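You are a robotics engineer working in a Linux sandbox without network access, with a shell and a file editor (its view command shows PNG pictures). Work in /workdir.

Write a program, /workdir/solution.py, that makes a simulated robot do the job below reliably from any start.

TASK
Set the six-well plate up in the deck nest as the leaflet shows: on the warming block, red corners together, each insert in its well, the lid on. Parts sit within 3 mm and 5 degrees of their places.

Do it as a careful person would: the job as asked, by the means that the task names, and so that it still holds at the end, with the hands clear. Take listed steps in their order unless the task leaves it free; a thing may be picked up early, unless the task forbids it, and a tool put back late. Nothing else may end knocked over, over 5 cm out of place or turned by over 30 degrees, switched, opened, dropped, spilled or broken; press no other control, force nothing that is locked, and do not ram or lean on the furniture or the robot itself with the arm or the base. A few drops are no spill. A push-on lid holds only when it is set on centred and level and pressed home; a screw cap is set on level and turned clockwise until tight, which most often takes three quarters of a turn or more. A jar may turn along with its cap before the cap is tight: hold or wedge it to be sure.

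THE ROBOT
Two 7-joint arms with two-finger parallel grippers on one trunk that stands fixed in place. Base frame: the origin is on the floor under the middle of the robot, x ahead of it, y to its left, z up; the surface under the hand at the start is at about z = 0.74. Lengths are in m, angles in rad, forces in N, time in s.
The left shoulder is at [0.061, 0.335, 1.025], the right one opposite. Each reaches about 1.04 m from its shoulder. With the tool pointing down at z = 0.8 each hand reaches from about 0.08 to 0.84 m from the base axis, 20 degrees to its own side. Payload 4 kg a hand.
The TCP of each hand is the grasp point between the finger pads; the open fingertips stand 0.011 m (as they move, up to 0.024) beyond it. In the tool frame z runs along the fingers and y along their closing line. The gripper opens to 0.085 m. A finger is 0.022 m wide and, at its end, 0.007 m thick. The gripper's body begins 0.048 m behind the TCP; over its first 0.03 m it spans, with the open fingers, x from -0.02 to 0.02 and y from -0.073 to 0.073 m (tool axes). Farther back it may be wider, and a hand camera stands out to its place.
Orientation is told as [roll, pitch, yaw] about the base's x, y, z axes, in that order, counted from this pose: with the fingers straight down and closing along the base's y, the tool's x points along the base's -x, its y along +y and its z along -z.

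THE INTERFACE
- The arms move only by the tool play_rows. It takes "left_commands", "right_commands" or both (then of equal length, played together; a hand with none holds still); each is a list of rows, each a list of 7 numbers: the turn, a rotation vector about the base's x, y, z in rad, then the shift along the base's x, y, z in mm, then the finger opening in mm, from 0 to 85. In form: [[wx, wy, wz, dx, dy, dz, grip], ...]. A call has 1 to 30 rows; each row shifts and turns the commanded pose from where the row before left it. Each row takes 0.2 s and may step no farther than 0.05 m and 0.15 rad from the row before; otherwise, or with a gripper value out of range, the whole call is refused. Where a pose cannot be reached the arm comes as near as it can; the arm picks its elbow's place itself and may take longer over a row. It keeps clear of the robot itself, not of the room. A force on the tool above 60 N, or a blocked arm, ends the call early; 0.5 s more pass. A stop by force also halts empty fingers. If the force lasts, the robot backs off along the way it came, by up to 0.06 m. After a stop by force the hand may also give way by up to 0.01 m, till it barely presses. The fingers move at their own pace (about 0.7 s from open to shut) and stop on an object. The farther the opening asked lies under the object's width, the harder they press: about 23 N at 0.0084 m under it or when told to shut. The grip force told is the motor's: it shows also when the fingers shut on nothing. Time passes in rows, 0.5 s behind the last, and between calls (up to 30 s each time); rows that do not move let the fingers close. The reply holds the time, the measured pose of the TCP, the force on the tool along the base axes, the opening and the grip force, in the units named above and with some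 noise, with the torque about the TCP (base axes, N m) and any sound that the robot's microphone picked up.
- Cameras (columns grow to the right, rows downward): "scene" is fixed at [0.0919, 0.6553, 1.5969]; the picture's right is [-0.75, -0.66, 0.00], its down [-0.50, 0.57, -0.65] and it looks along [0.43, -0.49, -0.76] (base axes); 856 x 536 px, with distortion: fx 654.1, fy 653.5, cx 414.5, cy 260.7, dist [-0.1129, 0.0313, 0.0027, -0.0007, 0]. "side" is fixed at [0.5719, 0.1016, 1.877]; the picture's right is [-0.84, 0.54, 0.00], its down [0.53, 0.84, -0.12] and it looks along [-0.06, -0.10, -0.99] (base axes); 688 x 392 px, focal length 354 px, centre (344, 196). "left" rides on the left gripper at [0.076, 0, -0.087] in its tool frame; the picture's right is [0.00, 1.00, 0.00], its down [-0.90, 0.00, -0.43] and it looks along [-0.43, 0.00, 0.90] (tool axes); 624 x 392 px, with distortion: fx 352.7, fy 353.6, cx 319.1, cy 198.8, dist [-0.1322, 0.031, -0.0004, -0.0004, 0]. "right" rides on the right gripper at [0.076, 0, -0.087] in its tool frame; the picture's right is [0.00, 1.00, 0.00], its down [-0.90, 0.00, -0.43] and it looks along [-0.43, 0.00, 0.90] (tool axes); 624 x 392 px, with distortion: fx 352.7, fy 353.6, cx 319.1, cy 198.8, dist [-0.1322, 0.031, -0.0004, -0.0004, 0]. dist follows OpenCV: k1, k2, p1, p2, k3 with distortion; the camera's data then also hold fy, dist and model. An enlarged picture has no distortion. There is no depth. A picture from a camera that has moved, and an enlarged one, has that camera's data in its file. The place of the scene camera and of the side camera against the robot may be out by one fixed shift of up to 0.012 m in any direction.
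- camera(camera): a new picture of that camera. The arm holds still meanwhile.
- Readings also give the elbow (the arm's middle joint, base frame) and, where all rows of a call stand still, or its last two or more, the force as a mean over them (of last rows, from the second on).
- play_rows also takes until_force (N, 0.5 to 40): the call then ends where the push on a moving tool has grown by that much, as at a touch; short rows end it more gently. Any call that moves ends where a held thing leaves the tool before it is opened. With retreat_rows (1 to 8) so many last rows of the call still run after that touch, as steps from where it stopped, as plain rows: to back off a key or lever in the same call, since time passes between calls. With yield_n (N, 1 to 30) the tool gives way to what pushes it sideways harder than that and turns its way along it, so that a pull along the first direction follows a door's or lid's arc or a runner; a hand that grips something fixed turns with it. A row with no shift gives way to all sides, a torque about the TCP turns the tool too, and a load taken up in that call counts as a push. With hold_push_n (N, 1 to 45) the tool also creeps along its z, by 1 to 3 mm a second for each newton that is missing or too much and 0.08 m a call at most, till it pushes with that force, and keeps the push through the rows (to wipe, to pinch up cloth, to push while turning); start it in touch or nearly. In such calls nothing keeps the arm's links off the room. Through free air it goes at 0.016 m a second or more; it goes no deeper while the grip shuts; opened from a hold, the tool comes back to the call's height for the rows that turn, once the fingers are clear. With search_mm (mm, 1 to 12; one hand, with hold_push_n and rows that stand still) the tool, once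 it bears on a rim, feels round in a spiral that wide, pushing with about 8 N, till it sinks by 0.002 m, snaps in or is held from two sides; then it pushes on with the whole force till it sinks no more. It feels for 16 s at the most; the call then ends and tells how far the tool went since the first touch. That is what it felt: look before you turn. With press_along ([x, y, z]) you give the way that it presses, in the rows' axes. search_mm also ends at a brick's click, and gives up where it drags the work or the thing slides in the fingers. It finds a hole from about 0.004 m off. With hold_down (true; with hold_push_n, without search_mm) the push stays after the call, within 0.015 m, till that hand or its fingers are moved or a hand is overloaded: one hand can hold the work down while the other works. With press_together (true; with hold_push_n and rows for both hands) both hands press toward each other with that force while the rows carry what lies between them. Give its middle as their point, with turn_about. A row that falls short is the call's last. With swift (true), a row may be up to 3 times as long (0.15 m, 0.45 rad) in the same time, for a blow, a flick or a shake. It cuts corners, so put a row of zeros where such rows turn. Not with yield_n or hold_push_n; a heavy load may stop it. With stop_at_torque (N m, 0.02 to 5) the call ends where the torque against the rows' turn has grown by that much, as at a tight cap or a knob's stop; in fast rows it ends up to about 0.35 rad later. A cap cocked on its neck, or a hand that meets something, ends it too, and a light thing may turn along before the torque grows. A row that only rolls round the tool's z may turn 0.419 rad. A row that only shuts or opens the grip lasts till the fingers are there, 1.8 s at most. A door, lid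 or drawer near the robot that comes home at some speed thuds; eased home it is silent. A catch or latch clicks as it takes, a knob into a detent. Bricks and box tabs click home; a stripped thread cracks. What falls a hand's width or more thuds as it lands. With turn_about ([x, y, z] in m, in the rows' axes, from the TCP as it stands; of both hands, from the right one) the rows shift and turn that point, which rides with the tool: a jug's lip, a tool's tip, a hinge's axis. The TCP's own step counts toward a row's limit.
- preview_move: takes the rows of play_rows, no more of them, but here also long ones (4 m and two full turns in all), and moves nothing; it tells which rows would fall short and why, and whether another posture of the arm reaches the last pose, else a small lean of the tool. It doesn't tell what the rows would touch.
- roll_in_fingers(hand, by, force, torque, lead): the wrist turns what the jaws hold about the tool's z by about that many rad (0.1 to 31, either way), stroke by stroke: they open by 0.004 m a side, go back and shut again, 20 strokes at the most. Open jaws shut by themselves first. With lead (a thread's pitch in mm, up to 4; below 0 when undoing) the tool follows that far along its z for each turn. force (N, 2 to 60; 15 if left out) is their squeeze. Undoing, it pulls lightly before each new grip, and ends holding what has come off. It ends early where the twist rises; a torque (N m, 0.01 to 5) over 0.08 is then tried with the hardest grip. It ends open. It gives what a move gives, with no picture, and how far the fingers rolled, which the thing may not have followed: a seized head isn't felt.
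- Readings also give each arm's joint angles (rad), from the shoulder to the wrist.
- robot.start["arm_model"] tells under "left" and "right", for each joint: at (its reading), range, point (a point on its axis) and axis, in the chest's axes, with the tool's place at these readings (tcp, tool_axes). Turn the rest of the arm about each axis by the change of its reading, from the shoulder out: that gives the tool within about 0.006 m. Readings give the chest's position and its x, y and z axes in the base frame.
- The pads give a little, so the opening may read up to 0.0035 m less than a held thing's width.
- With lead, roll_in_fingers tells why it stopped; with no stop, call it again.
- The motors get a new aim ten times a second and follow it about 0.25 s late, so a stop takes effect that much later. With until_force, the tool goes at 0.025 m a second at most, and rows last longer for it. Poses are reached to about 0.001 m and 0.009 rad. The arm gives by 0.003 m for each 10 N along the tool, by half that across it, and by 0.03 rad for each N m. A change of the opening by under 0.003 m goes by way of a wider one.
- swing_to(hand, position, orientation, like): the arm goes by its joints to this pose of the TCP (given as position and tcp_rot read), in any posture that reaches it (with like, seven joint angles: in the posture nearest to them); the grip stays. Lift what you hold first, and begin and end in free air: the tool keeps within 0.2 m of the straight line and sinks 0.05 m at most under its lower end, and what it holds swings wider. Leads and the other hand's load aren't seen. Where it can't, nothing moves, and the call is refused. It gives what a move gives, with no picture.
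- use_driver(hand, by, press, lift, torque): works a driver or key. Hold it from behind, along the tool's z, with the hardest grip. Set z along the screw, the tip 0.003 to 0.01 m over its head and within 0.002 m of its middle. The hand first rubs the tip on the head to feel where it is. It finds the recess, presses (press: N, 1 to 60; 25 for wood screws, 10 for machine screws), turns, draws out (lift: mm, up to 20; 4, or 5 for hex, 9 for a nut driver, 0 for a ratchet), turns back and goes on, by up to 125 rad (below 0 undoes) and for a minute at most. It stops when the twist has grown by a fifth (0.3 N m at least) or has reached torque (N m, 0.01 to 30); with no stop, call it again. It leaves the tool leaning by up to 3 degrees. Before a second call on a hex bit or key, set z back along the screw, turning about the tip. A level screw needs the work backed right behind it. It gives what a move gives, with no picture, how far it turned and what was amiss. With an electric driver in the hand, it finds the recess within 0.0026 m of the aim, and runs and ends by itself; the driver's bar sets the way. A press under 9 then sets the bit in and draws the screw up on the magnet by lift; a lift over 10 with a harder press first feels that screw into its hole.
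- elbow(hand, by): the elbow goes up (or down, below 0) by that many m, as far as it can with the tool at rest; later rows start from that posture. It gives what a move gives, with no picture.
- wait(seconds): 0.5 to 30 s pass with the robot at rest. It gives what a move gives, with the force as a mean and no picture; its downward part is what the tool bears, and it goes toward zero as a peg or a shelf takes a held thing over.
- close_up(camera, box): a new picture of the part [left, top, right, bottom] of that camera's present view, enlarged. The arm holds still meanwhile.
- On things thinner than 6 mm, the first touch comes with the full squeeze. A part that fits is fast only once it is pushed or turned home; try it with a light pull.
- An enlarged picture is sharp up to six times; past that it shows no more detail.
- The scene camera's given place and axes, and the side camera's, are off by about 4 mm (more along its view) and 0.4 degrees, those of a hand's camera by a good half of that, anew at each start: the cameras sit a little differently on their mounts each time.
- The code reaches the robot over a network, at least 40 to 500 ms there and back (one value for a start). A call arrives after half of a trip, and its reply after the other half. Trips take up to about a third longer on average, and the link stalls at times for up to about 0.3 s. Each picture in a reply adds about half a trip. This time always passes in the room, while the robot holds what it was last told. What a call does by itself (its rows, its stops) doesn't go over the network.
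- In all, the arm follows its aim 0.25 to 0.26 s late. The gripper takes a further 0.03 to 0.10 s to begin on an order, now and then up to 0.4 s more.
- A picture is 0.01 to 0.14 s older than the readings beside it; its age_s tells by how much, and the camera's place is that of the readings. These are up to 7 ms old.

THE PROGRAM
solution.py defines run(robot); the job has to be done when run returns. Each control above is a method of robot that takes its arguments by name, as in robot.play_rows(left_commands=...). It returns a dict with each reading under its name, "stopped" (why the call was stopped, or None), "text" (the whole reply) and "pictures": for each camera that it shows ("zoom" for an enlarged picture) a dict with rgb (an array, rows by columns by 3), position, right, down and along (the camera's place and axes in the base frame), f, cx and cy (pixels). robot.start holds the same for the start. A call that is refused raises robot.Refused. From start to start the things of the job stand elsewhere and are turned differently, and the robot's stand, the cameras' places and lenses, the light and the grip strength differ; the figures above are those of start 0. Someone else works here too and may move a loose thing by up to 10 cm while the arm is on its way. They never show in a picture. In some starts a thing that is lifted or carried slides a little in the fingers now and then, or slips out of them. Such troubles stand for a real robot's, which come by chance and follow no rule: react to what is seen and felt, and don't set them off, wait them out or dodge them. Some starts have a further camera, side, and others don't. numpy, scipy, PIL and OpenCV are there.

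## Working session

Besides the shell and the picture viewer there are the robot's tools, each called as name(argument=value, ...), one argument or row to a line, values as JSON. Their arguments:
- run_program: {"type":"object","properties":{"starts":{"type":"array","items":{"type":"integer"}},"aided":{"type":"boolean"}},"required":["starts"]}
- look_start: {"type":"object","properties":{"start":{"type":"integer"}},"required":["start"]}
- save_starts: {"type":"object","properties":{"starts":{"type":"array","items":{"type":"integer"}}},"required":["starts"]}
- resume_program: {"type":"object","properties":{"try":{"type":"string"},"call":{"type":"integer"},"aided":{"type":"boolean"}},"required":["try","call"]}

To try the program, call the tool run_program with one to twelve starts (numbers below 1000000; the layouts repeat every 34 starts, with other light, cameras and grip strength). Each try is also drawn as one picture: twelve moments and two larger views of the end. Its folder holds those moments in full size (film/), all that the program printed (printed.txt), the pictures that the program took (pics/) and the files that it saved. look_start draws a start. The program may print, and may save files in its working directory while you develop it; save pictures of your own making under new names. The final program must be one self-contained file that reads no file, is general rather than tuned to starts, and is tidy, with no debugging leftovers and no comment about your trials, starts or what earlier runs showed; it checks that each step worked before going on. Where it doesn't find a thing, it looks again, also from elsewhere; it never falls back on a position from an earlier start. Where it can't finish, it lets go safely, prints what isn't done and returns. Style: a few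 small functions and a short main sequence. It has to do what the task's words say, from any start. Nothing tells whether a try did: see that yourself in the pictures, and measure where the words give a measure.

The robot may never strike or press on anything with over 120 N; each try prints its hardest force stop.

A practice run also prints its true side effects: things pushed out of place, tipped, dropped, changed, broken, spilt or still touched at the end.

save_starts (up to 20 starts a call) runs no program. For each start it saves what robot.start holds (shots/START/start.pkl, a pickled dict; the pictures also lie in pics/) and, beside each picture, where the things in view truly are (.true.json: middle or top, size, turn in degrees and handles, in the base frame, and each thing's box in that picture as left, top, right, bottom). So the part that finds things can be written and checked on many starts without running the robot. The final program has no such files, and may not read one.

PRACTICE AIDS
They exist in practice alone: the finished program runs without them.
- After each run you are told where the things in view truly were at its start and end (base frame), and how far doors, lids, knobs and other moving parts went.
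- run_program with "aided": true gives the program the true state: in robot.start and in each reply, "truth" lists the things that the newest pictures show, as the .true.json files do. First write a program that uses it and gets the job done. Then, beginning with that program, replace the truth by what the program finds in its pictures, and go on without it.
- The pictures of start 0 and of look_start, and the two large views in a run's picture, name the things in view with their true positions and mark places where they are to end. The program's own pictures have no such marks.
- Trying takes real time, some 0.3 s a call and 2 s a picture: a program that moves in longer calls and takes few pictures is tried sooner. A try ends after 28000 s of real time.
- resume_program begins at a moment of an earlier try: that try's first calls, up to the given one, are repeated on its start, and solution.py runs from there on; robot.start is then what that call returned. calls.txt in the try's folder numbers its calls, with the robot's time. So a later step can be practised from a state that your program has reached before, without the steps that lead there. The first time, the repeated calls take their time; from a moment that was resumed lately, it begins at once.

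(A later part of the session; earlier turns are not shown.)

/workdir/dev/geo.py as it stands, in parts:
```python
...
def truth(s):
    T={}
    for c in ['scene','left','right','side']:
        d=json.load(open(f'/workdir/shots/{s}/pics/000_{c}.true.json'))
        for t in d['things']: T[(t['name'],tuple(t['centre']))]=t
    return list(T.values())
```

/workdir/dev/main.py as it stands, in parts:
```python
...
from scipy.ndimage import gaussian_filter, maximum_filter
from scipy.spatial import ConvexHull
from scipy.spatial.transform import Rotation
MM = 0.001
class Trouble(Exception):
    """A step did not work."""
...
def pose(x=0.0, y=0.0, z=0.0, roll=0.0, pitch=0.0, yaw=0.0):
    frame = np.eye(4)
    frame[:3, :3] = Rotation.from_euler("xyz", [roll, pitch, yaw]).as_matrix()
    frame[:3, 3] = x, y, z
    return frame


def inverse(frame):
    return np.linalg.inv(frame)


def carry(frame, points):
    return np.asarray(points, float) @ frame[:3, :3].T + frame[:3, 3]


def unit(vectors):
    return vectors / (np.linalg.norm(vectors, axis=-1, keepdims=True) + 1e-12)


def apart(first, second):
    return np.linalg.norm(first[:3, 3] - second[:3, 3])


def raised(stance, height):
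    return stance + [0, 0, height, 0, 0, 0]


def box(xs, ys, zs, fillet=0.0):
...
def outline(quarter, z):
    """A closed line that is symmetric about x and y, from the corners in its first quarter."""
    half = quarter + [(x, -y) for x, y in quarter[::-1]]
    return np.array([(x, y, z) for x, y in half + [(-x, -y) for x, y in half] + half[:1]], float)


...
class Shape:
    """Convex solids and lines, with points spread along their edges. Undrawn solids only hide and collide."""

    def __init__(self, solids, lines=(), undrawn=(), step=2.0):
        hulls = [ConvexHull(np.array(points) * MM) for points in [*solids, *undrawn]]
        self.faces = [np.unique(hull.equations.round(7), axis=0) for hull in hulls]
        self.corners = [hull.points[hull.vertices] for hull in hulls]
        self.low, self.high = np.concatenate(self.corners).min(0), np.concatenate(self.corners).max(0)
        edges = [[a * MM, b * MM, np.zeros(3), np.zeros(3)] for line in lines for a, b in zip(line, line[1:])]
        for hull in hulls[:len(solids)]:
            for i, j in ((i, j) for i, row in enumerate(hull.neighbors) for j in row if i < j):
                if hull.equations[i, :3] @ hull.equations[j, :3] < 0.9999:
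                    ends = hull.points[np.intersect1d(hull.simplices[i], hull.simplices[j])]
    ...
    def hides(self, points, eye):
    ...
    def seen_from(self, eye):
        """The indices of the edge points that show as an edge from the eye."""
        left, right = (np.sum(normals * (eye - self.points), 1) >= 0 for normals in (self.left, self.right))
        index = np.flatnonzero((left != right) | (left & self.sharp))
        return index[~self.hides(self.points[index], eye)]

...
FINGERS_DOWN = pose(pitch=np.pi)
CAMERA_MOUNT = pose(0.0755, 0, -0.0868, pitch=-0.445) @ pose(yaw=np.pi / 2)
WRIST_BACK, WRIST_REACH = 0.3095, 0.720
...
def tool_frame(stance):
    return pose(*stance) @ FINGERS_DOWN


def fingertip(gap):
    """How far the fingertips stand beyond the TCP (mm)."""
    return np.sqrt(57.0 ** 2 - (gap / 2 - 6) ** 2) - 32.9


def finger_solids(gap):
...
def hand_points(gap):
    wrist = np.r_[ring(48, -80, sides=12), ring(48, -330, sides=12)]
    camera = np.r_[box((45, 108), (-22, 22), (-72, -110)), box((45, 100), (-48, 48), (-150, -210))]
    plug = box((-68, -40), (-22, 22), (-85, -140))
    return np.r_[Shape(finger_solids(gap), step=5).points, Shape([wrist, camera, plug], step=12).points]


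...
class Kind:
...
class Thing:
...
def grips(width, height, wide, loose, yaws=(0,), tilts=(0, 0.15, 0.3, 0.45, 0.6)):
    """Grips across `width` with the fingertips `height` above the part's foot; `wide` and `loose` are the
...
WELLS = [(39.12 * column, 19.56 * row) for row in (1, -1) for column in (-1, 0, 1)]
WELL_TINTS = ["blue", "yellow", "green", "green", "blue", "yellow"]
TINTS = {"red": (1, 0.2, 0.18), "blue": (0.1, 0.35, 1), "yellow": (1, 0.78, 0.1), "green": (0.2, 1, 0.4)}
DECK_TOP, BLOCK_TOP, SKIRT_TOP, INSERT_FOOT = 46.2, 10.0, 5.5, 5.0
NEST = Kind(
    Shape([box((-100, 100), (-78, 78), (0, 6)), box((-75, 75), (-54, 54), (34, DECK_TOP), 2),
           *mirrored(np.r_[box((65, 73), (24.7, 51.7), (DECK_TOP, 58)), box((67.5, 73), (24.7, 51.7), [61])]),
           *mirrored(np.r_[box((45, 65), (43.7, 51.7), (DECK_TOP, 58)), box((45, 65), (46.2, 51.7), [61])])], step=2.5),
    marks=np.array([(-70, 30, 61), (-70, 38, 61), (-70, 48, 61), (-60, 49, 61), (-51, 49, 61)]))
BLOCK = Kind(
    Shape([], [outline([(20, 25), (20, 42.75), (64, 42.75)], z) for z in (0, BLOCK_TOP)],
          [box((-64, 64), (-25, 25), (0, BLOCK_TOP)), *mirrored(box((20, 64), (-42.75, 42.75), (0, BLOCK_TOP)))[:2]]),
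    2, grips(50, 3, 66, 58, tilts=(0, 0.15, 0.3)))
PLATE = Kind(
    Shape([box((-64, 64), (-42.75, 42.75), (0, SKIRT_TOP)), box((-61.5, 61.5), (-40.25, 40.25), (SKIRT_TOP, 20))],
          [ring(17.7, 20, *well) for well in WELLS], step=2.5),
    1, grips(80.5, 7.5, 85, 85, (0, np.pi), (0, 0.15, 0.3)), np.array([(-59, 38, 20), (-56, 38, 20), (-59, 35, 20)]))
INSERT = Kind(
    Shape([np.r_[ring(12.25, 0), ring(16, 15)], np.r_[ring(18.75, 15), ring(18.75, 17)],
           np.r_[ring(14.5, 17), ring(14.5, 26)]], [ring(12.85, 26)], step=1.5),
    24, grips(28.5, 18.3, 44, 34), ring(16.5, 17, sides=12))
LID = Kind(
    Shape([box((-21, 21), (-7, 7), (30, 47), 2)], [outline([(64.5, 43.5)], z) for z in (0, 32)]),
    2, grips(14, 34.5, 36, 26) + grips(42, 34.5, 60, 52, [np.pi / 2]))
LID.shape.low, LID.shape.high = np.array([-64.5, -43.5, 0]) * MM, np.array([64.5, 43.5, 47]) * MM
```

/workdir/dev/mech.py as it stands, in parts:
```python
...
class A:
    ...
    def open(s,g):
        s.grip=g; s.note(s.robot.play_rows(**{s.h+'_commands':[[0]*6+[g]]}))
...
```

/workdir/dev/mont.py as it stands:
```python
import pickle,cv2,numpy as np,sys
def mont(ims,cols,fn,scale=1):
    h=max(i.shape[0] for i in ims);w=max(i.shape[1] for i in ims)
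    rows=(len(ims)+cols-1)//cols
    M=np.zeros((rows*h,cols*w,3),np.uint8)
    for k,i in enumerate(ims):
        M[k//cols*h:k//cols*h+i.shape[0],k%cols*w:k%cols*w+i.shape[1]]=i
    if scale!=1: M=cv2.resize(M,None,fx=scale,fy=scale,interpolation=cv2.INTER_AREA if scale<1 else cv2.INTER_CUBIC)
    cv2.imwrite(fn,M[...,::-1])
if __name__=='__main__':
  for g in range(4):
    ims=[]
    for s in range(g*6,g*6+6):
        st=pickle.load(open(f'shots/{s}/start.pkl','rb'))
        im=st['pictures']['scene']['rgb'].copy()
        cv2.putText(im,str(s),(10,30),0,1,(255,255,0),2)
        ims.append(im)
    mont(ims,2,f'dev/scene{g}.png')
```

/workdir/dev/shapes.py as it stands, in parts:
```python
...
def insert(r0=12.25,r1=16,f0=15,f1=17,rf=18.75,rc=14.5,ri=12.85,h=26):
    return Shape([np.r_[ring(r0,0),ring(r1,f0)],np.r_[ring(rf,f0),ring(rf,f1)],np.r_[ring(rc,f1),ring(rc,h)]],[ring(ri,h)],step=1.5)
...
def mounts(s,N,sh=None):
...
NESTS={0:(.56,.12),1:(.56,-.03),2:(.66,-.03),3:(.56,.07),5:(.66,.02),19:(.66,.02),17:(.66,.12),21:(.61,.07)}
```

```bash
cd /workdir/dev && python - <<'E'
s=open('main.py').read()
s=s.replace('''    """Convex solids and lines, with points spread along their edges. Undrawn solids only hide and collide."""

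    def __init__(self, solids, lines=(), undrawn=(), step=2.0):
        hulls =''','''    """Convex solids and lines, with points spread along their edges. Undrawn solids have no such points."""

    def __init__(self, solids, lines=(), undrawn=(), step=2.0, opaque=True):
        self.opaque = opaque
        hulls =''')
s=s.replace('''        return index[~self.hides(self.points[index], eye)]''','''        return index[~self.hides(self.points[index], eye)] if self.opaque else index''')
i=s.index('LID = Kind(')
s=s[:i]+'''LID = Kind(
    Shape([box((-21, 21), (-7, 7), (30, 47), 2)], [outline([(64.5, 43.5)], z) for z in (0, 32)],
          [box((-64.5, 64.5), (-43.5, 43.5), (0, 32))], opaque=False),
    2, grips(14, 34.5, 36, 26) + grips(42, 34.5, 60, 52, [np.pi / 2]))
LEAFLET = Kind(
    Shape([], [np.array([(-210, 42, 75), (-210, 0, 2), (210, 0, 2), (210, 42, 75)]),
               np.array([(-202, 42, 75), (-202, 4, 9), (202, 4, 9), (202, 42, 75)]), np.array([(0, 4, 9), (0, 42, 75)])],
          [np.r_[box((-212, 212), (-2, 200), [0]), box((-225, 225), (135, 200), [278])]], step=4, opaque=False))


# ---------------------------------------------------------------- seeing

class View:
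    """A hand camera's picture. It follows later corrections of that camera's mount."""

    def __init__(self, arm, picture):
        self.arm, self.tool = arm, tool_frame(arm.stance)
        self.focal = np.array([picture["f"], picture.get("fy", picture["f"])])
        self.centre = np.array([picture["cx"], picture["cy"]])
        self.dist = np.array(picture.get("dist", np.zeros(5)), float)
        self.rgb = cv2.GaussianBlur(picture["rgb"].astype(np.float32), (0, 0), 0.7)
        free = np.ones(self.rgb.shape[:2], np.uint8)
        for solid in finger_solids(arm.gap):
            corners = self.project(carry(inverse(arm.mount), solid * MM))
            cv2.fillConvexPoly(free, cv2.convexHull(corners.astype(np.int32)), 0)
        self.free = cv2.erode(free, np.ones((9, 9)), borderValue=0)
        self.white = np.median(self.rgb[self.free > 0], 0)

    @property
    def frame(self):
        return self.tool @ self.arm.mount

    def project(self, points):
        depth = np.maximum(points[..., 2], 1e-4)
        x, y = points[..., 0] / depth, points[..., 1] / depth
        k1, k2, p1, p2, k3 = self.dist.tolist()
        r2 = np.minimum(x * x + y * y, 2.5)
        gain = 1 + r2 * (k1 + r2 * (k2 + r2 * k3))
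        u = x * gain + 2 * p1 * x * y + p2 * (r2 + 2 * x * x)
        v = y * gain + 2 * p2 * x * y + p1 * (r2 + 2 * y * y)
        return np.stack([u, v], -1) * self.focal + self.centre

    def pixels(self, points):
        return self.project(carry(inverse(self.frame), points))

    def sample(self, pixels):
        return cv2.remap(self.rgb, pixels.astype(np.float32), None, cv2.INTER_CUBIC, borderMode=cv2.BORDER_REPLICATE)

    def shows(self, pixels):
        column, row = np.moveaxis(np.clip(pixels, 0, np.array(self.free.shape[::-1]) - 1).astype(int), -1, 0)
        return self.free[row, column] > 0

    def match(self, shape, frame, reach):
        """Pairs the shape's visible edge points with picture edges up to `reach` pixels away."""
        local = inverse(self.frame) @ frame
        index = shape.seen_from(inverse(local)[:3, 3])
        index = index[self.shows(self.project(carry(local, shape.points[index])))]
        points = shape.points[index]
        if not len(points):
            return points, np.zeros((0, 2)), np.zeros((0, 2)), np.zeros(0)
        pixels = self.project(carry(local, points))
        along = unit(self.project(carry(local, points + 1e-4 * shape.tangents[index])) - pixels)
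        across = along[:, ::-1] * [1, -1]
        offsets = np.arange(-reach - 1, reach + 1.1, 0.5)
        line = pixels[:, None] + offsets[:, None] * across[:, None]
        profile = np.mean([self.sample(line + k * along[:, None]) for k in (-2, -1, 0, 1, 2)], 0)
        slope = np.linalg.norm(profile[:, 2:] - profile[:, :-2], axis=2)
        before, middle, after = slope[:, :-2], slope[:, 1:-1], slope[:, 2:]
        strength = np.where((middle >= before) & (middle > after), middle ** 2 / (middle ** 2 + 4.0 ** 2), 0)
        best = np.argmax(strength * middle ** 0.3 * np.exp(-(offsets[2:-2] / reach) ** 2), 1)
        before, middle, after, strength = (a[np.arange(len(best)), best] for a in (before, middle, after, strength))
        shift = offsets[2:-2][best] + np.clip(0.25 * (after - before) / (2 * middle - before - after + 1e-9), -0.3, 0.3)
        return points, pixels + shift[:, None] * across, across, strength


def fit(shape, views, place, slack, reaches):
    """Draws the shape onto the pictures' edges. place(change, view) is its frame, and slack tells how far each
    number of change may plausibly go. Returns the share of its edges that were found, and the change."""
    slack = np.asarray(slack, float)
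    change = np.zeros(len(slack))
    for reach in reaches:
        matches = [view.match(shape, place(change, view), reach) for view in views]
        strength = np.concatenate([match[3] for match in matches])

        def misses(change):
            return np.concatenate([np.sum((view.pixels(carry(place(change, view), points)) - pixels) * across, 1)
                                   for view, (points, pixels, across, _) in zip(views, matches)])

        miss = misses(change)
        slopes = np.array([(misses(change + step) - miss) * 1e3 for step in np.diag(slack) * 1e-3]).T
        step = np.zeros(len(slack))
        for _ in range(6):
            weight = strength / (1 + ((miss + slopes @ step) / (0.3 * reach)) ** 2) ** 2 / (0.5 * reach) ** 2
            normal = slopes.T * weight @ slopes + np.eye(len(slack))
            step = -np.linalg.solve(normal, slopes.T * weight @ miss + change / slack)
        change += step * slack
    miss = misses(change)
    return np.sum(strength * np.exp(-(miss / 0.8) ** 2)) / max(len(miss), 60), change


RESTING = (8 * MM, 8 * MM, 0.3 * MM, 0.001, 0.001, 0.1)
FREE = (5 * MM, 5 * MM, 5 * MM, 0.05, 0.05, 0.05)


def refine(kind, frame, views, slack=RESTING, reaches=(6, 4, 2.5, 1.5, 1.5)):
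    """The score and the frame of a part near `frame`, from the nearest views that show it."""
    views = [view for view in views if view.shows(view.pixels(carry(frame, kind.shape.points))).mean() > 0.5]
    views = sorted(views, key=lambda view: apart(view.frame, frame))[:4]
    if not views:
        return 0.0, frame
    middle = pose(*frame[:3, 3])

    def place(change, _):
        return middle @ pose(*change) @ inverse(middle) @ frame

    score, change = fit(kind.shape, views, place, slack, reaches)
    return score, place(change, None)


def has_tint(thing, frame, views):
    """Whether the part's coloured marks show where that frame has them."""
    if not thing.tint:
        return True
    wanted, hits = np.array(TINTS[thing.tint]), []
    for view in views:
        pixels = view.pixels(carry(frame, thing.kind.marks * MM))
        colours = (view.sample(pixels[None])[0] / view.white)[view.shows(pixels)]
        alike = unit(colours - colours.mean(1, keepdims=True)) @ unit(wanted - wanted.mean())
        hits += list((alike > 0.9) & (np.ptp(colours, axis=1) > 0.25 * colours.max(1)))
    return sum(hits) > 0.4 * len(hits)


CELL = 2 * MM


def grid_over(area):
    (x0, x1), (y0, y1) = area
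    return np.stack(np.meshgrid(np.arange(x0, x1, CELL), np.arange(y0, y1, CELL), [0.0], indexing="ij"), -1)[:, :, 0]


def edge_map(views, grid):
    """Edge directions at the grid's points, as complex numbers of twice their angle; NaN where no view shows."""
    total, count = np.zeros(grid.shape[:2], np.complex64), np.zeros(grid.shape[:2], np.float32)
    for view in views:
        pixels = view.pixels(grid)
        shown = view.shows(pixels)
        along_x, along_y = np.gradient(view.sample(pixels), axis=(0, 1))
        slope = np.sum((along_x + 1j * along_y) ** 2, 2)
        total += shown * slope / (np.abs(slope) + 5.0 ** 2)
        count += shown
    return total / np.maximum(count, 1), count > 0


def likely_frames(kind, views, area, rest, yaws, count):
    """Slides the part's edges, as seen from above in the frame `rest`, over the area. The best places first."""
    grid, shape = grid_over(area), kind.shape
    index = shape.seen_from(carry(inverse(rest), rest[:3, 3] + [0, 0, 0.4]))
    points, tangents = carry(rest, shape.points[index]), shape.tangents[index] @ rest[:3, :3].T
    levels = np.round((points[:, 2] - points[:, 2].max()) / (7 * MM))
    half = int(np.hypot(*points[:, :2].T).max() / CELL) + 2
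    scores = np.zeros((len(yaws), *grid.shape[:2]), np.float32)
    for chosen in (levels == level for level in np.unique(levels) if np.sum(levels == level) > 3):
        edges = gaussian_filter(edge_map(views, grid + [0, 0, points[chosen, 2].mean()])[0], 0.8)
        for score, turn in zip(scores, np.exp(1j * np.array(yaws))):
            spots = points[chosen, :2] @ [1, 1j] * turn / CELL + half * (1 + 1j)
            stencil = np.zeros((2 * half + 1, 2 * half + 1), np.complex64)
            np.add.at(stencil, (np.rint(spots.real).astype(int), np.rint(spots.imag).astype(int)),
                      (tangents[chosen, :2] @ [1j, -1] * turn) ** 2)
            score += correlate(edges, stencil, "same", "fft").real
    best = scores.max(0)
    peaks = sorted(zip(*np.nonzero((best == maximum_filter(best, 11)) & (best > 0))), key=lambda peak: -best[peak])
    return [pose(*grid[i, j], yaw=yaws[scores[:, i, j].argmax()]) @ rest for i, j in peaks[:count]]


def spot(kind, views, area, rest, yaws, count):
    """The frames in which the pictures bear such a part out, the best first."""
    fitted = [refine(kind, frame, views) for frame in likely_frames(kind, views, area, rest, yaws, count)]
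    return [frame for score, frame in sorted(fitted, key=lambda pair: -pair[0]) if score > kind.good]
'''
s=s.replace("from scipy.spatial import ConvexHull","from scipy.signal import correlate\nfrom scipy.spatial import ConvexHull")
open('main.py','w').write(s)
E
cat > t2.py <<'E'
import sys,time,pickle; sys.path.insert(0,'/workdir/dev')
from main import *
import shapes
from geo import truth
np.set_printoptions(precision=1,suppress=True,floatmode='fixed')
class FA: pass
def mkv(h,p,r,mount):
    a=FA(); a.stance=np.r_[r[h+'_position'],r[h+'_tcp_rot']]; a.gap=r[h+'_finger_gap']*1000; a.mount=mount; return View(a,p)
def yaw(f): return np.degrees(np.arctan2(f[1,0],f[0,0]))
if __name__=='__main__':
  for s in map(int,sys.argv[1:]):
    M,_,_=shapes.mounts(s,shapes.NESTS[s])
    _,log=pickle.load(open(f'/workdir/runs/007_start{s}/log.pkl','rb'))
    vs=[mkv(h,p,r,M[h]) for t,h,p,r in log if t!='cal']
    print('start',s,[(t['name'][:5],t['centre'][:2]) for t in truth(s)])
    area=((.2,1.05),(-.6,.6))
    for n,k,yaws,c in (('nest',NEST,np.arange(0,np.pi,.09),3),('block',BLOCK,np.arange(0,np.pi,.09),4),('plate',PLATE,np.arange(0,np.pi,.09),3),('lid',LID,np.arange(0,np.pi,.09),5),('ins',INSERT,[0],16),('leaf',LEAFLET,np.arange(-.3,.3,.025)-np.pi/2,3)):
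        t=time.time(); fr=likely_frames(k,vs,area if n!='leaf' else ((.6,1.15),(-1,.7)),pose(z=.74),yaws,c); t1=time.time()-t
        out=[]
        for f in fr:
            sc,g=refine(k,f,vs)
            ti=[ti[0]+str(i) for ti in TINTS for i in ((0,1) if n!='ins' else (0,)) if k.marks is not None and has_tint(Thing('',k,ti),g@pose(yaw=np.pi*i),vs)]
            out.append(f"{sc:.2f}({g[0,3]*1000:.0f},{g[1,3]*1000:.0f}{'' if n=='ins' else ',%.0f'%yaw(g)}){''.join(ti)}")
        print(' ',n,f'{t1:.1f}s {time.time()-t:.1f}s',*out)
E
python t2.py 1 17 5
```

```text
start 1 [('warmi', [0.422, 0.089]), ('six-w', [0.587, 0.204]), ('blue ', [0.669, -0.004]), ('yello', [0.378, -0.249]), ('green', [0.421, -0.047]), ('green', [0.441, -0.112]), ('blue ', [0.553, -0.187]), ('yello', [0.338, -0.341]), ('deep ', [0.772, -0.299]), ('leafl', [0.846, 0.01]), ('crack', [0.574, -0.567])]
  nest 7.9s 9.3s 0.59(560,-30,90)r1 0.27(538,-51,0) 0.27(538,-8,-0)
  block 2.5s 2.8s 0.72(421,89,107) 0.38(591,205,56) 0.22(566,-35,-0) 0.39(620,-564,4)
  plate 2.1s 2.5s 0.72(587,204,56)r0 0.48(609,237,56) 0.43(565,171,56)
  lid 3.0s 3.6s 0.34(606,-551,5) 0.34(587,203,56) 0.33(421,91,107) 0.44(771,-300,18) 0.30(566,2,-0)
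  ins 0.9s 2.9s 0.70(338,-342)y0 0.51(378,-247)y0 0.60(668,-4)b0 0.45(440,-111)g0 0.50(552,-187)b0 0.52(421,-47)g0 0.35(571,213) 0.41(546,182) 0.32(590,248) 0.31(622,226) 0.31(580,159) 0.35(603,191) 0.36(1010,40)g0 0.30(493,-584)y0 0.31(1029,-150) 0.23(572,-556)
  leaf 14.6s 14.8s 0.44(745,-5,-82) 0.46(1059,21,-82) 0.40(1061,-1,-83)
start 17 [('warmi', [0.532, 0.297]), ('six-w', [0.701, 0.303]), ('blue ', [0.565, -0.019]), ('yello', [0.792, -0.038]), ('green', [0.645, -0.074]), ('green', [0.483, 0.035]), ('blue ', [0.806, -0.146]), ('yello', [0.512, -0.102]), ('deep ', [0.703, -0.271]), ('crack', [0.674, -0.417])]
  nest 4.5s 5.3s 0.50(659,120,90)r1 0.29(659,147,90) 0.24(689,120,89)
  block 2.3s 2.6s 0.65(531,298,10) 0.38(708,304,74) 0.34(718,-414,5) 0.25(705,261,76)
  plate 2.0s 2.4s 0.50(700,303,74)r1 0.37(689,265,74) 0.32(714,278,164)
  lid 3.3s 3.6s 0.30(701,-402,5) 0.31(703,307,74) 0.40(703,-271,9) 0.25(536,295,10) 0.31(886,79,87)
  ins 0.8s 2.0s 0.48(790,-36)y0 0.59(512,-101)y0 0.54(565,-18)b0 0.51(644,-74)g0 0.50(482,36)g0 0.31(668,269) 0.48(806,-145)b0 0.30(704,257) 0.31(680,308) 0.28(715,295) 0.30(690,345) 0.24(728,334) 0.25(592,-428)y0 0.34(664,-528) 0.41(1013,150) 0.31(1037,149)
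  leaf 12.4s 12.6s 0.69(851,210,-94) 0.67(855,266,-94) 0.34(840,154,-94)
start 5 [('warmi', [0.616, 0.214]), ('six-w', [0.758, 0.221]), ('blue ', [0.414, -0.113]), ('yello', [0.488, 0.103]), ('green', [0.587, -0.396]), ('green', [0.782, -0.155]), ('blue ', [0.681, -0.169]), ('yello', [0.528, -0.073]), ('deep ', [0.8, -0.033]), ('crack', [0.674, -0.517])]
  nest 4.7s 5.3s 0.56(660,21,90)r1 0.28(689,21,90) 0.17(392,437,0)
  block 1.9s 2.2s 0.64(616,214,110) 0.42(762,217,109) 0.40(710,-514,2) 0.22(796,197,11)
  plate 2.2s 2.6s 0.64(758,220,111)r1 0.36(771,245,19) 0.32(784,209,21)
  lid 3.6s 3.8s 0.39(698,-501,1) 0.35(712,-519,2) 0.33(753,221,113) 0.44(800,-31,94) 0.36(929,-31,92)
  ins 0.8s 1.8s 0.60(488,103)y0 0.65(527,-73)y0 0.58(586,-396)g0 0.56(413,-113)b0 0.56(679,-169)b0 0.63(781,-156)g0 0.31(762,265) 0.32(726,249) 0.29(753,176) 0.37(740,211) 0.29(587,-531)y0 0.27(789,190) 0.32(775,229) 0.38(1006,187) 0.19(668,-504) 0.25(754,-536)y0
  leaf 12.6s 12.8s 0.74(874,34,-90) 0.38(867,173,-90) 0.50(873,-99,-90)
```

```bash
cd /workdir/dev && python - <<'E'
s=open('main.py').read()
s=s.replace("from scipy.signal import correlate\n","")
i=s.index('def likely_frames(')
s=s[:i]+'''def likely_frames(kind, views, area, rest, yaws, count):
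    """Slides the part's edges, as seen from above in the frame `rest`, over the area. The best places first."""
    grid, shape = grid_over(area), kind.shape
    index = shape.seen_from(carry(inverse(rest), rest[:3, 3] + [0, 0, 0.4]))
    index = index[::len(index) // 130 + 1]
    points, normals = carry(rest, shape.points[index]), shape.tangents[index] @ rest[:2, :3].T @ [1j, -1]
    levels = np.round((points[:, 2] - points[:, 2].max()) / (7 * MM))
    margin, (rows, columns) = int(np.hypot(*points[:, :2].T).max() / CELL) + 2, grid.shape[:2]
    scores = np.zeros((len(yaws), rows, columns), np.float32)
    for chosen in (levels == level for level in np.unique(levels)):
        edges = edge_map(views, grid + [0, 0, points[chosen, 2].mean()])[0]
        edges = np.pad(gaussian_filter(edges, 0.8), margin)
        for score, turn in zip(scores, np.exp(1j * np.array(yaws))):
            for shift, normal in zip(points[chosen, :2] @ [1, 1j] * turn / CELL, normals[chosen] * turn):
                i, j = margin + round(shift.real), margin + round(shift.imag)
                score += (edges[i:i + rows, j:j + columns] * complex(normal.conjugate() ** 2)).real
    best = scores.max(0)
    peaks = sorted(zip(*np.nonzero((best == maximum_filter(best, 11)) & (best > 0))), key=lambda peak: -best[peak])
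    return [pose(*grid[i, j], yaw=yaws[scores[:, i, j].argmax()]) @ rest for i, j in peaks[:count]]


def spot(kind, views, area, rest, yaws, count):
    """The frames in which the pictures bear such a part out, the best first."""
    fitted = [refine(kind, frame, views) for frame in likely_frames(kind, views, area, rest, yaws, count)]
    return [frame for score, frame in sorted(fitted, key=lambda pair: -pair[0]) if score > kind.good]


# ---------------------------------------------------------------- the arms

class Arm:
    def __init__(self, robot, side):
        self.robot, self.side, self.sign = robot, side, 1 if side == "left" else -1
        self.shoulder = np.array(robot.start["chest position"]) + [0.061, self.sign * 0.335, 0]
        self.home = np.array([0.32, self.sign * 0.46, 1.06, 0, 0, self.sign * 1.4])
        self.mount, self.opening = CAMERA_MOUNT, 85
        self.load = self.grip = self.held = None
        self.note(robot.start)

    def bearing(self, stance):
        return np.arctan2(stance[1] - self.shoulder[1], stance[0] - self.shoulder[0])

    def unwound(self, stance, roll=0.0):
        """The stance with its yaw within half a turn of where the last joint reads `roll`."""
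        near = self.bearing(stance) + self.sign * (np.pi - roll)
        return np.r_[stance[:5], near + (stance[5] - near + np.pi) % (2 * np.pi) - np.pi]

    def stance_for(self, tool):
        return self.unwound(np.r_[tool[:3, 3], Rotation.from_matrix((tool @ FINGERS_DOWN)[:3, :3]).as_euler("xyz")])

    def twist(self, stance):
        return abs(stance[5] - self.bearing(stance) - self.sign * np.pi)

    def reaches(self, stance):
        wrist = carry(tool_frame(stance), [0, 0, -WRIST_BACK])
        return (np.linalg.norm(wrist - self.shoulder) < WRIST_REACH and self.twist(stance) < 2.9
                and self.sign * wrist[1] > -0.17)

    def note(self, reply):
        position, turn, angles, gap = (reply[f"{self.side}_{name}"]
                                       for name in ("position", "tcp_rot", "joint angles", "finger_gap"))
        self.stance, self.gap = self.unwound(np.r_[position, turn], angles[6]), gap / MM
        if self.load and self.gap < self.grip.width - 6:
            lost, self.load = self.load, None
            lost.frame = tool_frame(self.stance) @ self.held
            raise Trouble(f"the {lost.name} slipped out of the fingers")

    def play(self, rows, **options):
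        reply = self.robot.play_rows(**{f"{self.side}_commands": rows}, **options)
        self.note(reply)
        return reply["stopped"]

    def move(self, *path, pace=1.0, **options):
        """Eases from stance to stance. Tells whether a touch stopped it."""
        stances = [self.stance]
        for goal in path:
            way = goal - stances[-1]
            share = np.linspace(0, 1, int(max(np.linalg.norm(way[:3]) / 0.028, np.abs(way[3:]).sum() / 0.09) / pace) + 2)
            stances += list(stances[-1] + (share * share * (3 - 2 * share))[1:, None] * way)
        stances = np.array(stances)
        turns = Rotation.from_euler("xyz", stances[:, 3:])
        rows = np.c_[(turns[1:] * turns[:-1].inv()).as_rotvec(), np.diff(stances[:, :3], axis=0) / MM,
                     np.full(len(stances) - 1, self.opening)].tolist()
        return any(self.play(rows[first:first + 30], **options) for first in range(0, len(rows), 30))

    def creep(self, goal, play=0.6 * MM):
        """Goes down to the goal in short steps, each once the hand is back in line. Tells whether it touched."""
        for tries in range(45):
            miss = goal - self.stance
            in_line = np.hypot(*miss[:2]) + 0.04 * np.abs(miss[3:]).max() < (play + 0.25 * MM) * (1 + tries / 25)
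            if in_line and abs(miss[2]) < 0.7 * MM:
                return False
            step = 8 * MM if in_line else 0
            if self.move(raised(goal, max(-miss[2] - step, 0)), pace=0.15, until_force=3.5):
                return True
        raise Trouble(f"the {self.side} arm does not come to rest on its aim")

    def open(self, opening):
        self.opening = opening
        self.play([[0, 0, 0, 0, 0, 0, opening]])

    def look(self):
        self.note(self.robot.wait(seconds=0.5))
        return View(self, self.robot.camera(camera=self.side)["pictures"][self.side])


# ---------------------------------------------------------------- the bench

class Bench:
    """What is known of the things on the table, and the ways between them."""

    def __init__(self, robot):
        self.arms = [Arm(robot, "left"), Arm(robot, "right")]
        self.table = 0.74
        self.views, self.boards, self.failed = [], [], []
        self.nest = Thing("deck nest", NEST, "red")
        block = Thing("warming block", BLOCK, None, self.nest, pose(z=DECK_TOP * MM))
        plate = Thing("plate", PLATE, "red", block, pose(z=BLOCK_TOP * MM))
        inserts = [Thing(f"{tint} insert", INSERT, tint, plate, pose(x * MM, y * MM, INSERT_FOOT * MM))
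                   for wanted in ("blue", "yellow", "green") for (x, y), tint in zip(WELLS, WELL_TINTS) if tint == wanted]
        self.parts = [block, plate, *inserts, Thing("lid", LID, None, plate, pose(z=SKIRT_TOP * MM))]

    def others(self, thing):
        return [other for other in [self.nest, *self.boards, *self.parts] if other is not thing and other.frame is not None]

    def gaps(self, points, but=None):
        """How near the points come to each known thing."""
        return np.array([0.03] + [other.kind.shape.distance(carry(inverse(other.frame), points))
                                  for other in self.others(but)])

    def room(self, arm, stance):
        """The least distance of the hand and its load from everything else."""
        points = hand_points(round(arm.grip.width if arm.load else arm.opening))
        if arm.load:
            points = np.r_[points, carry(arm.held, arm.load.kind.shape.points)]
        points = carry(tool_frame(stance), points)
        return min(self.gaps(points, arm.load).min(), points[:, 2].min() - self.table)

    def route(self, arm, goal):
        """The lowest way to the goal that keeps clear of everything, if need be drawn back toward the robot."""
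        start = arm.stance
        wanted = min(0.02, 0.7 * self.room(arm, start), 0.7 * self.room(arm, goal))
        for lift, front in sorted(itertools.product((0, 0.025, 0.05, 0.09, 0.15), (1.0, 0.65, 0.5)),
                                  key=lambda way: way[0] - 0.15 * way[1]):
            top = max(start[2], goal[2]) + lift
            path = [start, *(self.drawn_in(arm, np.r_[min(end[0], front), end[1], top, end[3:]]) for end in (start, goal)), goal]
            stances = (stance for first, last in zip(path, path[1:]) for stance in np.linspace(
                first, last, int(np.abs((last - first) * [70, 70, 70, 8, 8, 8]).max()) + 2))
            if all(self.room(arm, stance) >= wanted for stance in stances):
                return [last for first, last in zip(path, path[1:]) if np.abs(last - first).max() > 0.5 * MM]
        raise Trouble(f"the {arm.side} arm has no clear way")

    @staticmethod
    def drawn_in(arm, stance):
        offset = carry(tool_frame(stance), [0, 0, -WRIST_BACK]) - arm.shoulder
        excess = np.hypot(*offset[:2]) - np.sqrt(WRIST_REACH ** 2 - offset[2] ** 2)
        return stance - np.r_[max(excess, 0) * unit(offset[:2]), 0, 0, 0, 0]

    def travel(self, arm, goal):
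        for other in self.arms:
            if other is not arm and np.abs(other.stance - other.home)[:3].max() > 0.03:
                other.move(*self.route(other, other.home))
        if arm.move(*self.route(arm, goal), pace=0.7 if arm.load else 1.0):
            raise Trouble(f"the {arm.side} arm was stopped on its way")

    def look_from(self, arm, stance):
        self.travel(arm, stance)
        self.views.append(arm.look())
        return self.views[-1]

    def vantage(self, arm, point, distance, yaw, lean=0.0, aside=0.0):
        """The stance, leaning as little as will do, that shows the point above the fingers; None if there is none."""
        outward = unit((point - arm.shoulder)[:2])
        for lean in np.arange(lean, 0.8, 0.05):
            tool = pose(yaw=yaw) @ FINGERS_DOWN
            tool[:3, :3] = Rotation.from_rotvec([outward[1] * lean, -outward[0] * lean, 0]).as_matrix() @ tool[:3, :3]
            tool[:3, 3] = point - carry(tool @ CAMERA_MOUNT, unit(np.array([aside, -0.2, 1])) * distance)
            stance = arm.stance_for(tool)
            if arm.reaches(stance) and self.room(arm, stance) > 0.015:
                return stance
        return None


# ---------------------------------------------------------------- finding things

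WHOLE_TABLE = ((0.2, 1.05), (-0.62, 0.62))
SURVEYS = [[(0.42, 0.22, 1.09, 0, 0.25, 0.15), (0.59, 0.22, 1.07, 0, 0.15, 0.15), (0.60, 0.22, 1.07, 0, -0.25, 0.15)],
           [(0.55, 0.05, 1.07, 0, 0.05, 0.15), (0.62, 0.03, 1.06, 0, -0.3, 0.1), (0.58, 0.36, 1.08, 0, 0, 1.57),
            (0.45, 0.30, 1.08, 0, 0.3, 1.57)]]
CALIBRATION = [(0.30, 0.2, 0.35, 0.3), (0.22, 0.2, 0, -0.25), (0.19, 1.57, 0, 0), (0.32, 1.57, 0.4, -0.3),
               (0.25, 3.14, 0, 0.25), (0.19, 4.71, 0, 0)]


def survey(bench, stances):
    return [bench.look_from(arm, np.array(stance) * [1, arm.sign, 1, 1, 1, arm.sign])
            for arm in bench.arms for stance in stances]


def identify(bench, things, views, area, rest):
    """Gives each of these like things a frame that the pictures bear out and no other thing takes up."""
    kind = things[0].kind
    yaws = np.arange(0, min(np.pi, 2 * np.pi / kind.turns), 0.09)
    for frame in spot(kind, views, area, rest, yaws, 18 if kind is INSERT else 6):
        for thing, turned in itertools.product(things, (frame, frame @ pose(yaw=np.pi))):
            taken = bench.gaps(carry(turned, kind.shape.points)).min() < -4 * MM or any(
                apart(other.frame, turned) < 0.015 for other in bench.others(thing) if other.kind is kind)
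            if thing.frame is None and not taken and has_tint(thing, turned, views):
                thing.frame = turned


def find_boards(bench):
    bench.boards = []
    yaws = np.arange(-0.25, 0.26, 0.03) - np.pi / 2
    for frame in spot(LEAFLET, bench.views, ((0.6, 1.05), (-0.9, 0.6)), pose(z=bench.table), yaws, 8):
        if all(abs(board.frame[1, 3] - frame[1, 3]) > 0.42 for board in bench.boards):
            bench.boards.append(Thing("leaflet", LEAFLET, frame=frame))


def find_nest(bench):
    for stances in SURVEYS:
        survey(bench, stances)
        identify(bench, [bench.nest], bench.views, WHOLE_TABLE, pose(z=bench.table))
        if bench.nest.frame is not None:
            return find_boards(bench)
    raise Trouble("the deck nest is not to be seen")


def touch_deck(bench):
    """Takes the table's height from a light touch on the nest's deck."""
    deck = bench.nest.frame @ pose(z=(DECK_TOP + fingertip(20)) * MM)
    arm = min(bench.arms, key=lambda arm: np.linalg.norm(arm.shoulder - deck[:3, 3]))
    goal = arm.stance_for(deck @ FINGERS_DOWN)
    arm.opening = 20
    bench.travel(arm, raised(goal, 0.025))
    if not arm.creep(raised(goal, -0.02), play=2 * MM):
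        raise Trouble("the deck of the nest is not to be felt")
    bench.table = bench.nest.frame[2, 3] = bench.table + arm.stance[2] - goal[2] + 0.1 * MM
    arm.move(raised(goal, 0.06))
    arm.opening = 85


def calibrate(bench):
    """Works out the nest's place and both cameras' mounts together, from pictures all round the nest."""
    views, nest = [], bench.nest.frame
    for arm, (distance, yaw, lean, aside) in itertools.product(bench.arms[::-1], CALIBRATION):
        stance = bench.vantage(arm, carry(nest, [0, 0, DECK_TOP * MM]), distance, arm.sign * yaw, lean, aside)
        if stance is not None:
            views.append(bench.look_from(arm, stance))
    touch_deck(bench)

    def place(change, view):
        mount = pose(*change.reshape(3, 6)[bench.arms.index(view.arm)])
        return view.frame @ inverse(mount) @ inverse(view.frame) @ nest @ pose(*change[12:])

    slack = ([3 * MM] * 3 + [0.007] * 3) * 2 + [0.01, 0.01, 0.02 * MM, 1e-4, 1e-4, 0.05]
    score, change = fit(NEST.shape, views, place, slack, (12, 8, 5, 3, 2, 1.5, 1.5))
    if score < NEST.good:
        raise Trouble("the hand cameras do not agree on the nest")
    bench.nest.frame = nest @ pose(*change[12:])
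    for arm, mount in zip(bench.arms, change.reshape(3, 6)):
        arm.mount = arm.mount @ pose(*mount)


def find_parts(bench):
    for kind in (PLATE, INSERT, BLOCK, LID):
        missing = [thing for thing in bench.parts if thing.kind is kind and thing.frame is None]
        if missing:
            identify(bench, missing, bench.views, WHOLE_TABLE, pose(z=bench.table))
'''
open('main.py','w').write(s)
E
cat > wrap.py <<'E'
import sys,pickle,time,traceback; sys.path.insert(0,'/workdir/dev')
import numpy as np
np.set_printoptions(precision=1,suppress=True,floatmode='fixed',linewidth=200)
class Rec:
    def __init__(s,robot):
        s.robot=robot; s.start=robot.start; s.Refused=robot.Refused; s.f=open('rec.pkl','wb'); s.n=0; s.last=robot.start
        pickle.dump(('start',{},{k:v for k,v in robot.start.items() if k!='pictures'}),s.f)
    def __getattr__(s,name):
        def call(**kw):
            r=getattr(s.robot,name)(**kw); s.n+=1
            if 'clock' in r and 'left_position' in r: s.last=r
            pickle.dump((name,kw,r),s.f); s.f.flush(); return r
        return call
def load(fn):
    out=[]; f=open(fn,'rb')
    while True:
        try: out.append(pickle.load(f))
        except EOFError: return out
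E
cat > ../solution.py <<'E'
import sys; sys.path.insert(0,'/workdir/dev')
from wrap import *
import main as m
def run(robot):
    r=Rec(robot); b=m.Bench(r); t=time.process_time()
    m.find_nest(b); m.calibrate(b); m.find_parts(b)
    print(round(time.process_time()-t),round(b.table,4),[(x.name[:5],None if x.frame is None else (x.frame[:2,3]*1000).round(1).tolist()) for x in [b.nest,*b.boards,*b.parts]])
E
```

```text
(no output)
```

run_program(
  starts=[1,17],
  aided=true,
)

```text
start 1: the program ran to its end; ended at 138 s after 67 calls; force stops 0; side effects: none; picture: runs/009_start1/film.png
truly, at the start (base frame, m): warming block middle [0.422, 0.089, 0.745], turned -73.0 degrees; six-well plate middle [0.587, 0.204, 0.75], turned 56.0 degrees; blue well insert middle [0.669, -0.004, 0.753], turned 17.0 degrees; yellow well insert middle [0.378, -0.249, 0.753], turned 53.0 degrees; green well insert middle [0.421, -0.047, 0.753], turned 169.0 degrees; green well insert middle [0.441, -0.112, 0.753], turned -123.0 degrees; blue well insert middle [0.553, -0.187, 0.753], turned 42.0 degrees; yellow well insert middle [0.338, -0.341, 0.753], turned -63.0 degrees; deep lid middle [0.772, -0.299, 0.764], turned -162.0 degrees; leaflet middle [0.846, 0.01, 0.873], turned -82.0 degrees; cracked shelf middle [0.574, -0.567, 0.757], turned -178.0 degrees
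truly, at the end (base frame, m): warming block middle [0.422, 0.089, 0.745], turned -73.0 degrees; six-well plate middle [0.587, 0.204, 0.75], turned 56.0 degrees; blue well insert middle [0.669, -0.004, 0.753], turned 17.0 degrees; yellow well insert middle [0.378, -0.249, 0.753], turned 53.0 degrees; green well insert middle [0.421, -0.047, 0.753], turned 169.0 degrees; green well insert middle [0.441, -0.112, 0.753], turned -123.0 degrees; blue well insert middle [0.553, -0.187, 0.753], turned 42.0 degrees; yellow well insert middle [0.338, -0.341, 0.753], turned -63.0 degrees; deep lid middle [0.772, -0.299, 0.764], turned -162.0 degrees; leaflet middle [0.846, 0.01, 0.873], turned -82.0 degrees
41 0.7395 [('deck ', [560.0, -29.9]), ('leafl', [752.0, -3.4]), ('leafl', [764.7, -762.2]), ('warmi', [421.8, 88.6]), ('plate', [586.9, 204.8]), ('blue ', [669.0, -4.0]), ('blue ', [552.8, -186.4]), ('yello', [338.1, -340.9]), ('yello', [378.4, -249.0]), ('green', [421.5, -47.4]), ('green', [441.1, -111.7]), ('lid', [771.7, -299.1])]

start 17: the program ran to its end; ended at 133 s after 64 calls; force stops 0; side effects: none; picture: runs/009_start17/film.png
truly, at the start (base frame, m): warming block middle [0.532, 0.297, 0.745], turned -170.0 degrees; six-well plate middle [0.701, 0.303, 0.75], turned -106.0 degrees; blue well insert middle [0.565, -0.019, 0.753], turned -112.0 degrees; yellow well insert middle [0.792, -0.038, 0.753], turned 76.0 degrees; green well insert middle [0.645, -0.074, 0.753], turned 155.0 degrees; green well insert middle [0.483, 0.035, 0.753], turned -58.0 degrees; blue well insert middle [0.806, -0.146, 0.753], turned 104.0 degrees; yellow well insert middle [0.512, -0.102, 0.753], turned 23.0 degrees; deep lid middle [0.703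, -0.271, 0.764], turned -172.0 degrees; cracked shelf middle [0.674, -0.417, 0.757], turned -178.0 degrees
truly, at the end (base frame, m): warming block middle [0.532, 0.297, 0.745], turned -170.0 degrees; six-well plate middle [0.701, 0.303, 0.75], turned -106.0 degrees; blue well insert middle [0.565, -0.019, 0.753], turned -112.0 degrees; yellow well insert middle [0.792, -0.038, 0.753], turned 76.0 degrees; green well insert middle [0.645, -0.074, 0.753], turned 155.0 degrees; green well insert middle [0.483, 0.035, 0.753], turned -58.0 degrees; blue well insert middle [0.806, -0.146, 0.753], turned 104.0 degrees; yellow well insert middle [0.512, -0.102, 0.753], turned 23.0 degrees; deep lid middle [0.703, -0.271, 0.764], turned -172.0 degrees; leaflet middle [0.945, 0.203, 0.873], turned -94.0 degrees; shelf middle [0.625, -0.621, 0.882], turned -90.0 degrees; new shelf middle [0.625, -0.621, 0.847], turned -90.0 degrees; shelf middle [0.625, -0.621, 0.812], turned -90.0 degrees
40 0.7404 [('deck ', [659.9, 119.9]), ('leafl', [868.6, -702.9]), ('leafl', [843.1, 205.0]), ('warmi', [705.2, -413.6]), ('plate', [700.3, 303.4]), ('blue ', [565.1, -19.1]), ('blue ', [806.2, -146.0]), ('yello', [512.2, -102.1]), ('yello', [792.1, -38.1]), ('green', [483.1, 35.1]), ('green', [644.9, -74.6]), ('lid', [702.9, -271.5])]
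```

```bash
cd /workdir/dev && cat > pics.py <<'E'
import sys; sys.path.insert(0,'/workdir/dev')
from wrap import load
from mont import mont
import cv2,glob
run=glob.glob(f'/workdir/runs/{sys.argv[1]}*')[0]; a,b=int(sys.argv[2]),int(sys.argv[3])
ims=[]
for n,(name,kw,r) in enumerate(load(run+'/rec.pkl')):
    if name=='camera' and a<=n<=b:
        im=r['pictures'][kw['camera']]['rgb'].copy(); cv2.putText(im,f"{n} {kw['camera']}",(5,20),0,.6,(255,255,0),2); ims.append(im)
mont(ims,int(sys.argv[4]) if len(sys.argv)>4 else 3,'/workdir/dev/a.png',float(sys.argv[5]) if len(sys.argv)>5 else 1)
E
python pics.py 009_start17 0 100 4 0.75
```

```text
(no output)
```

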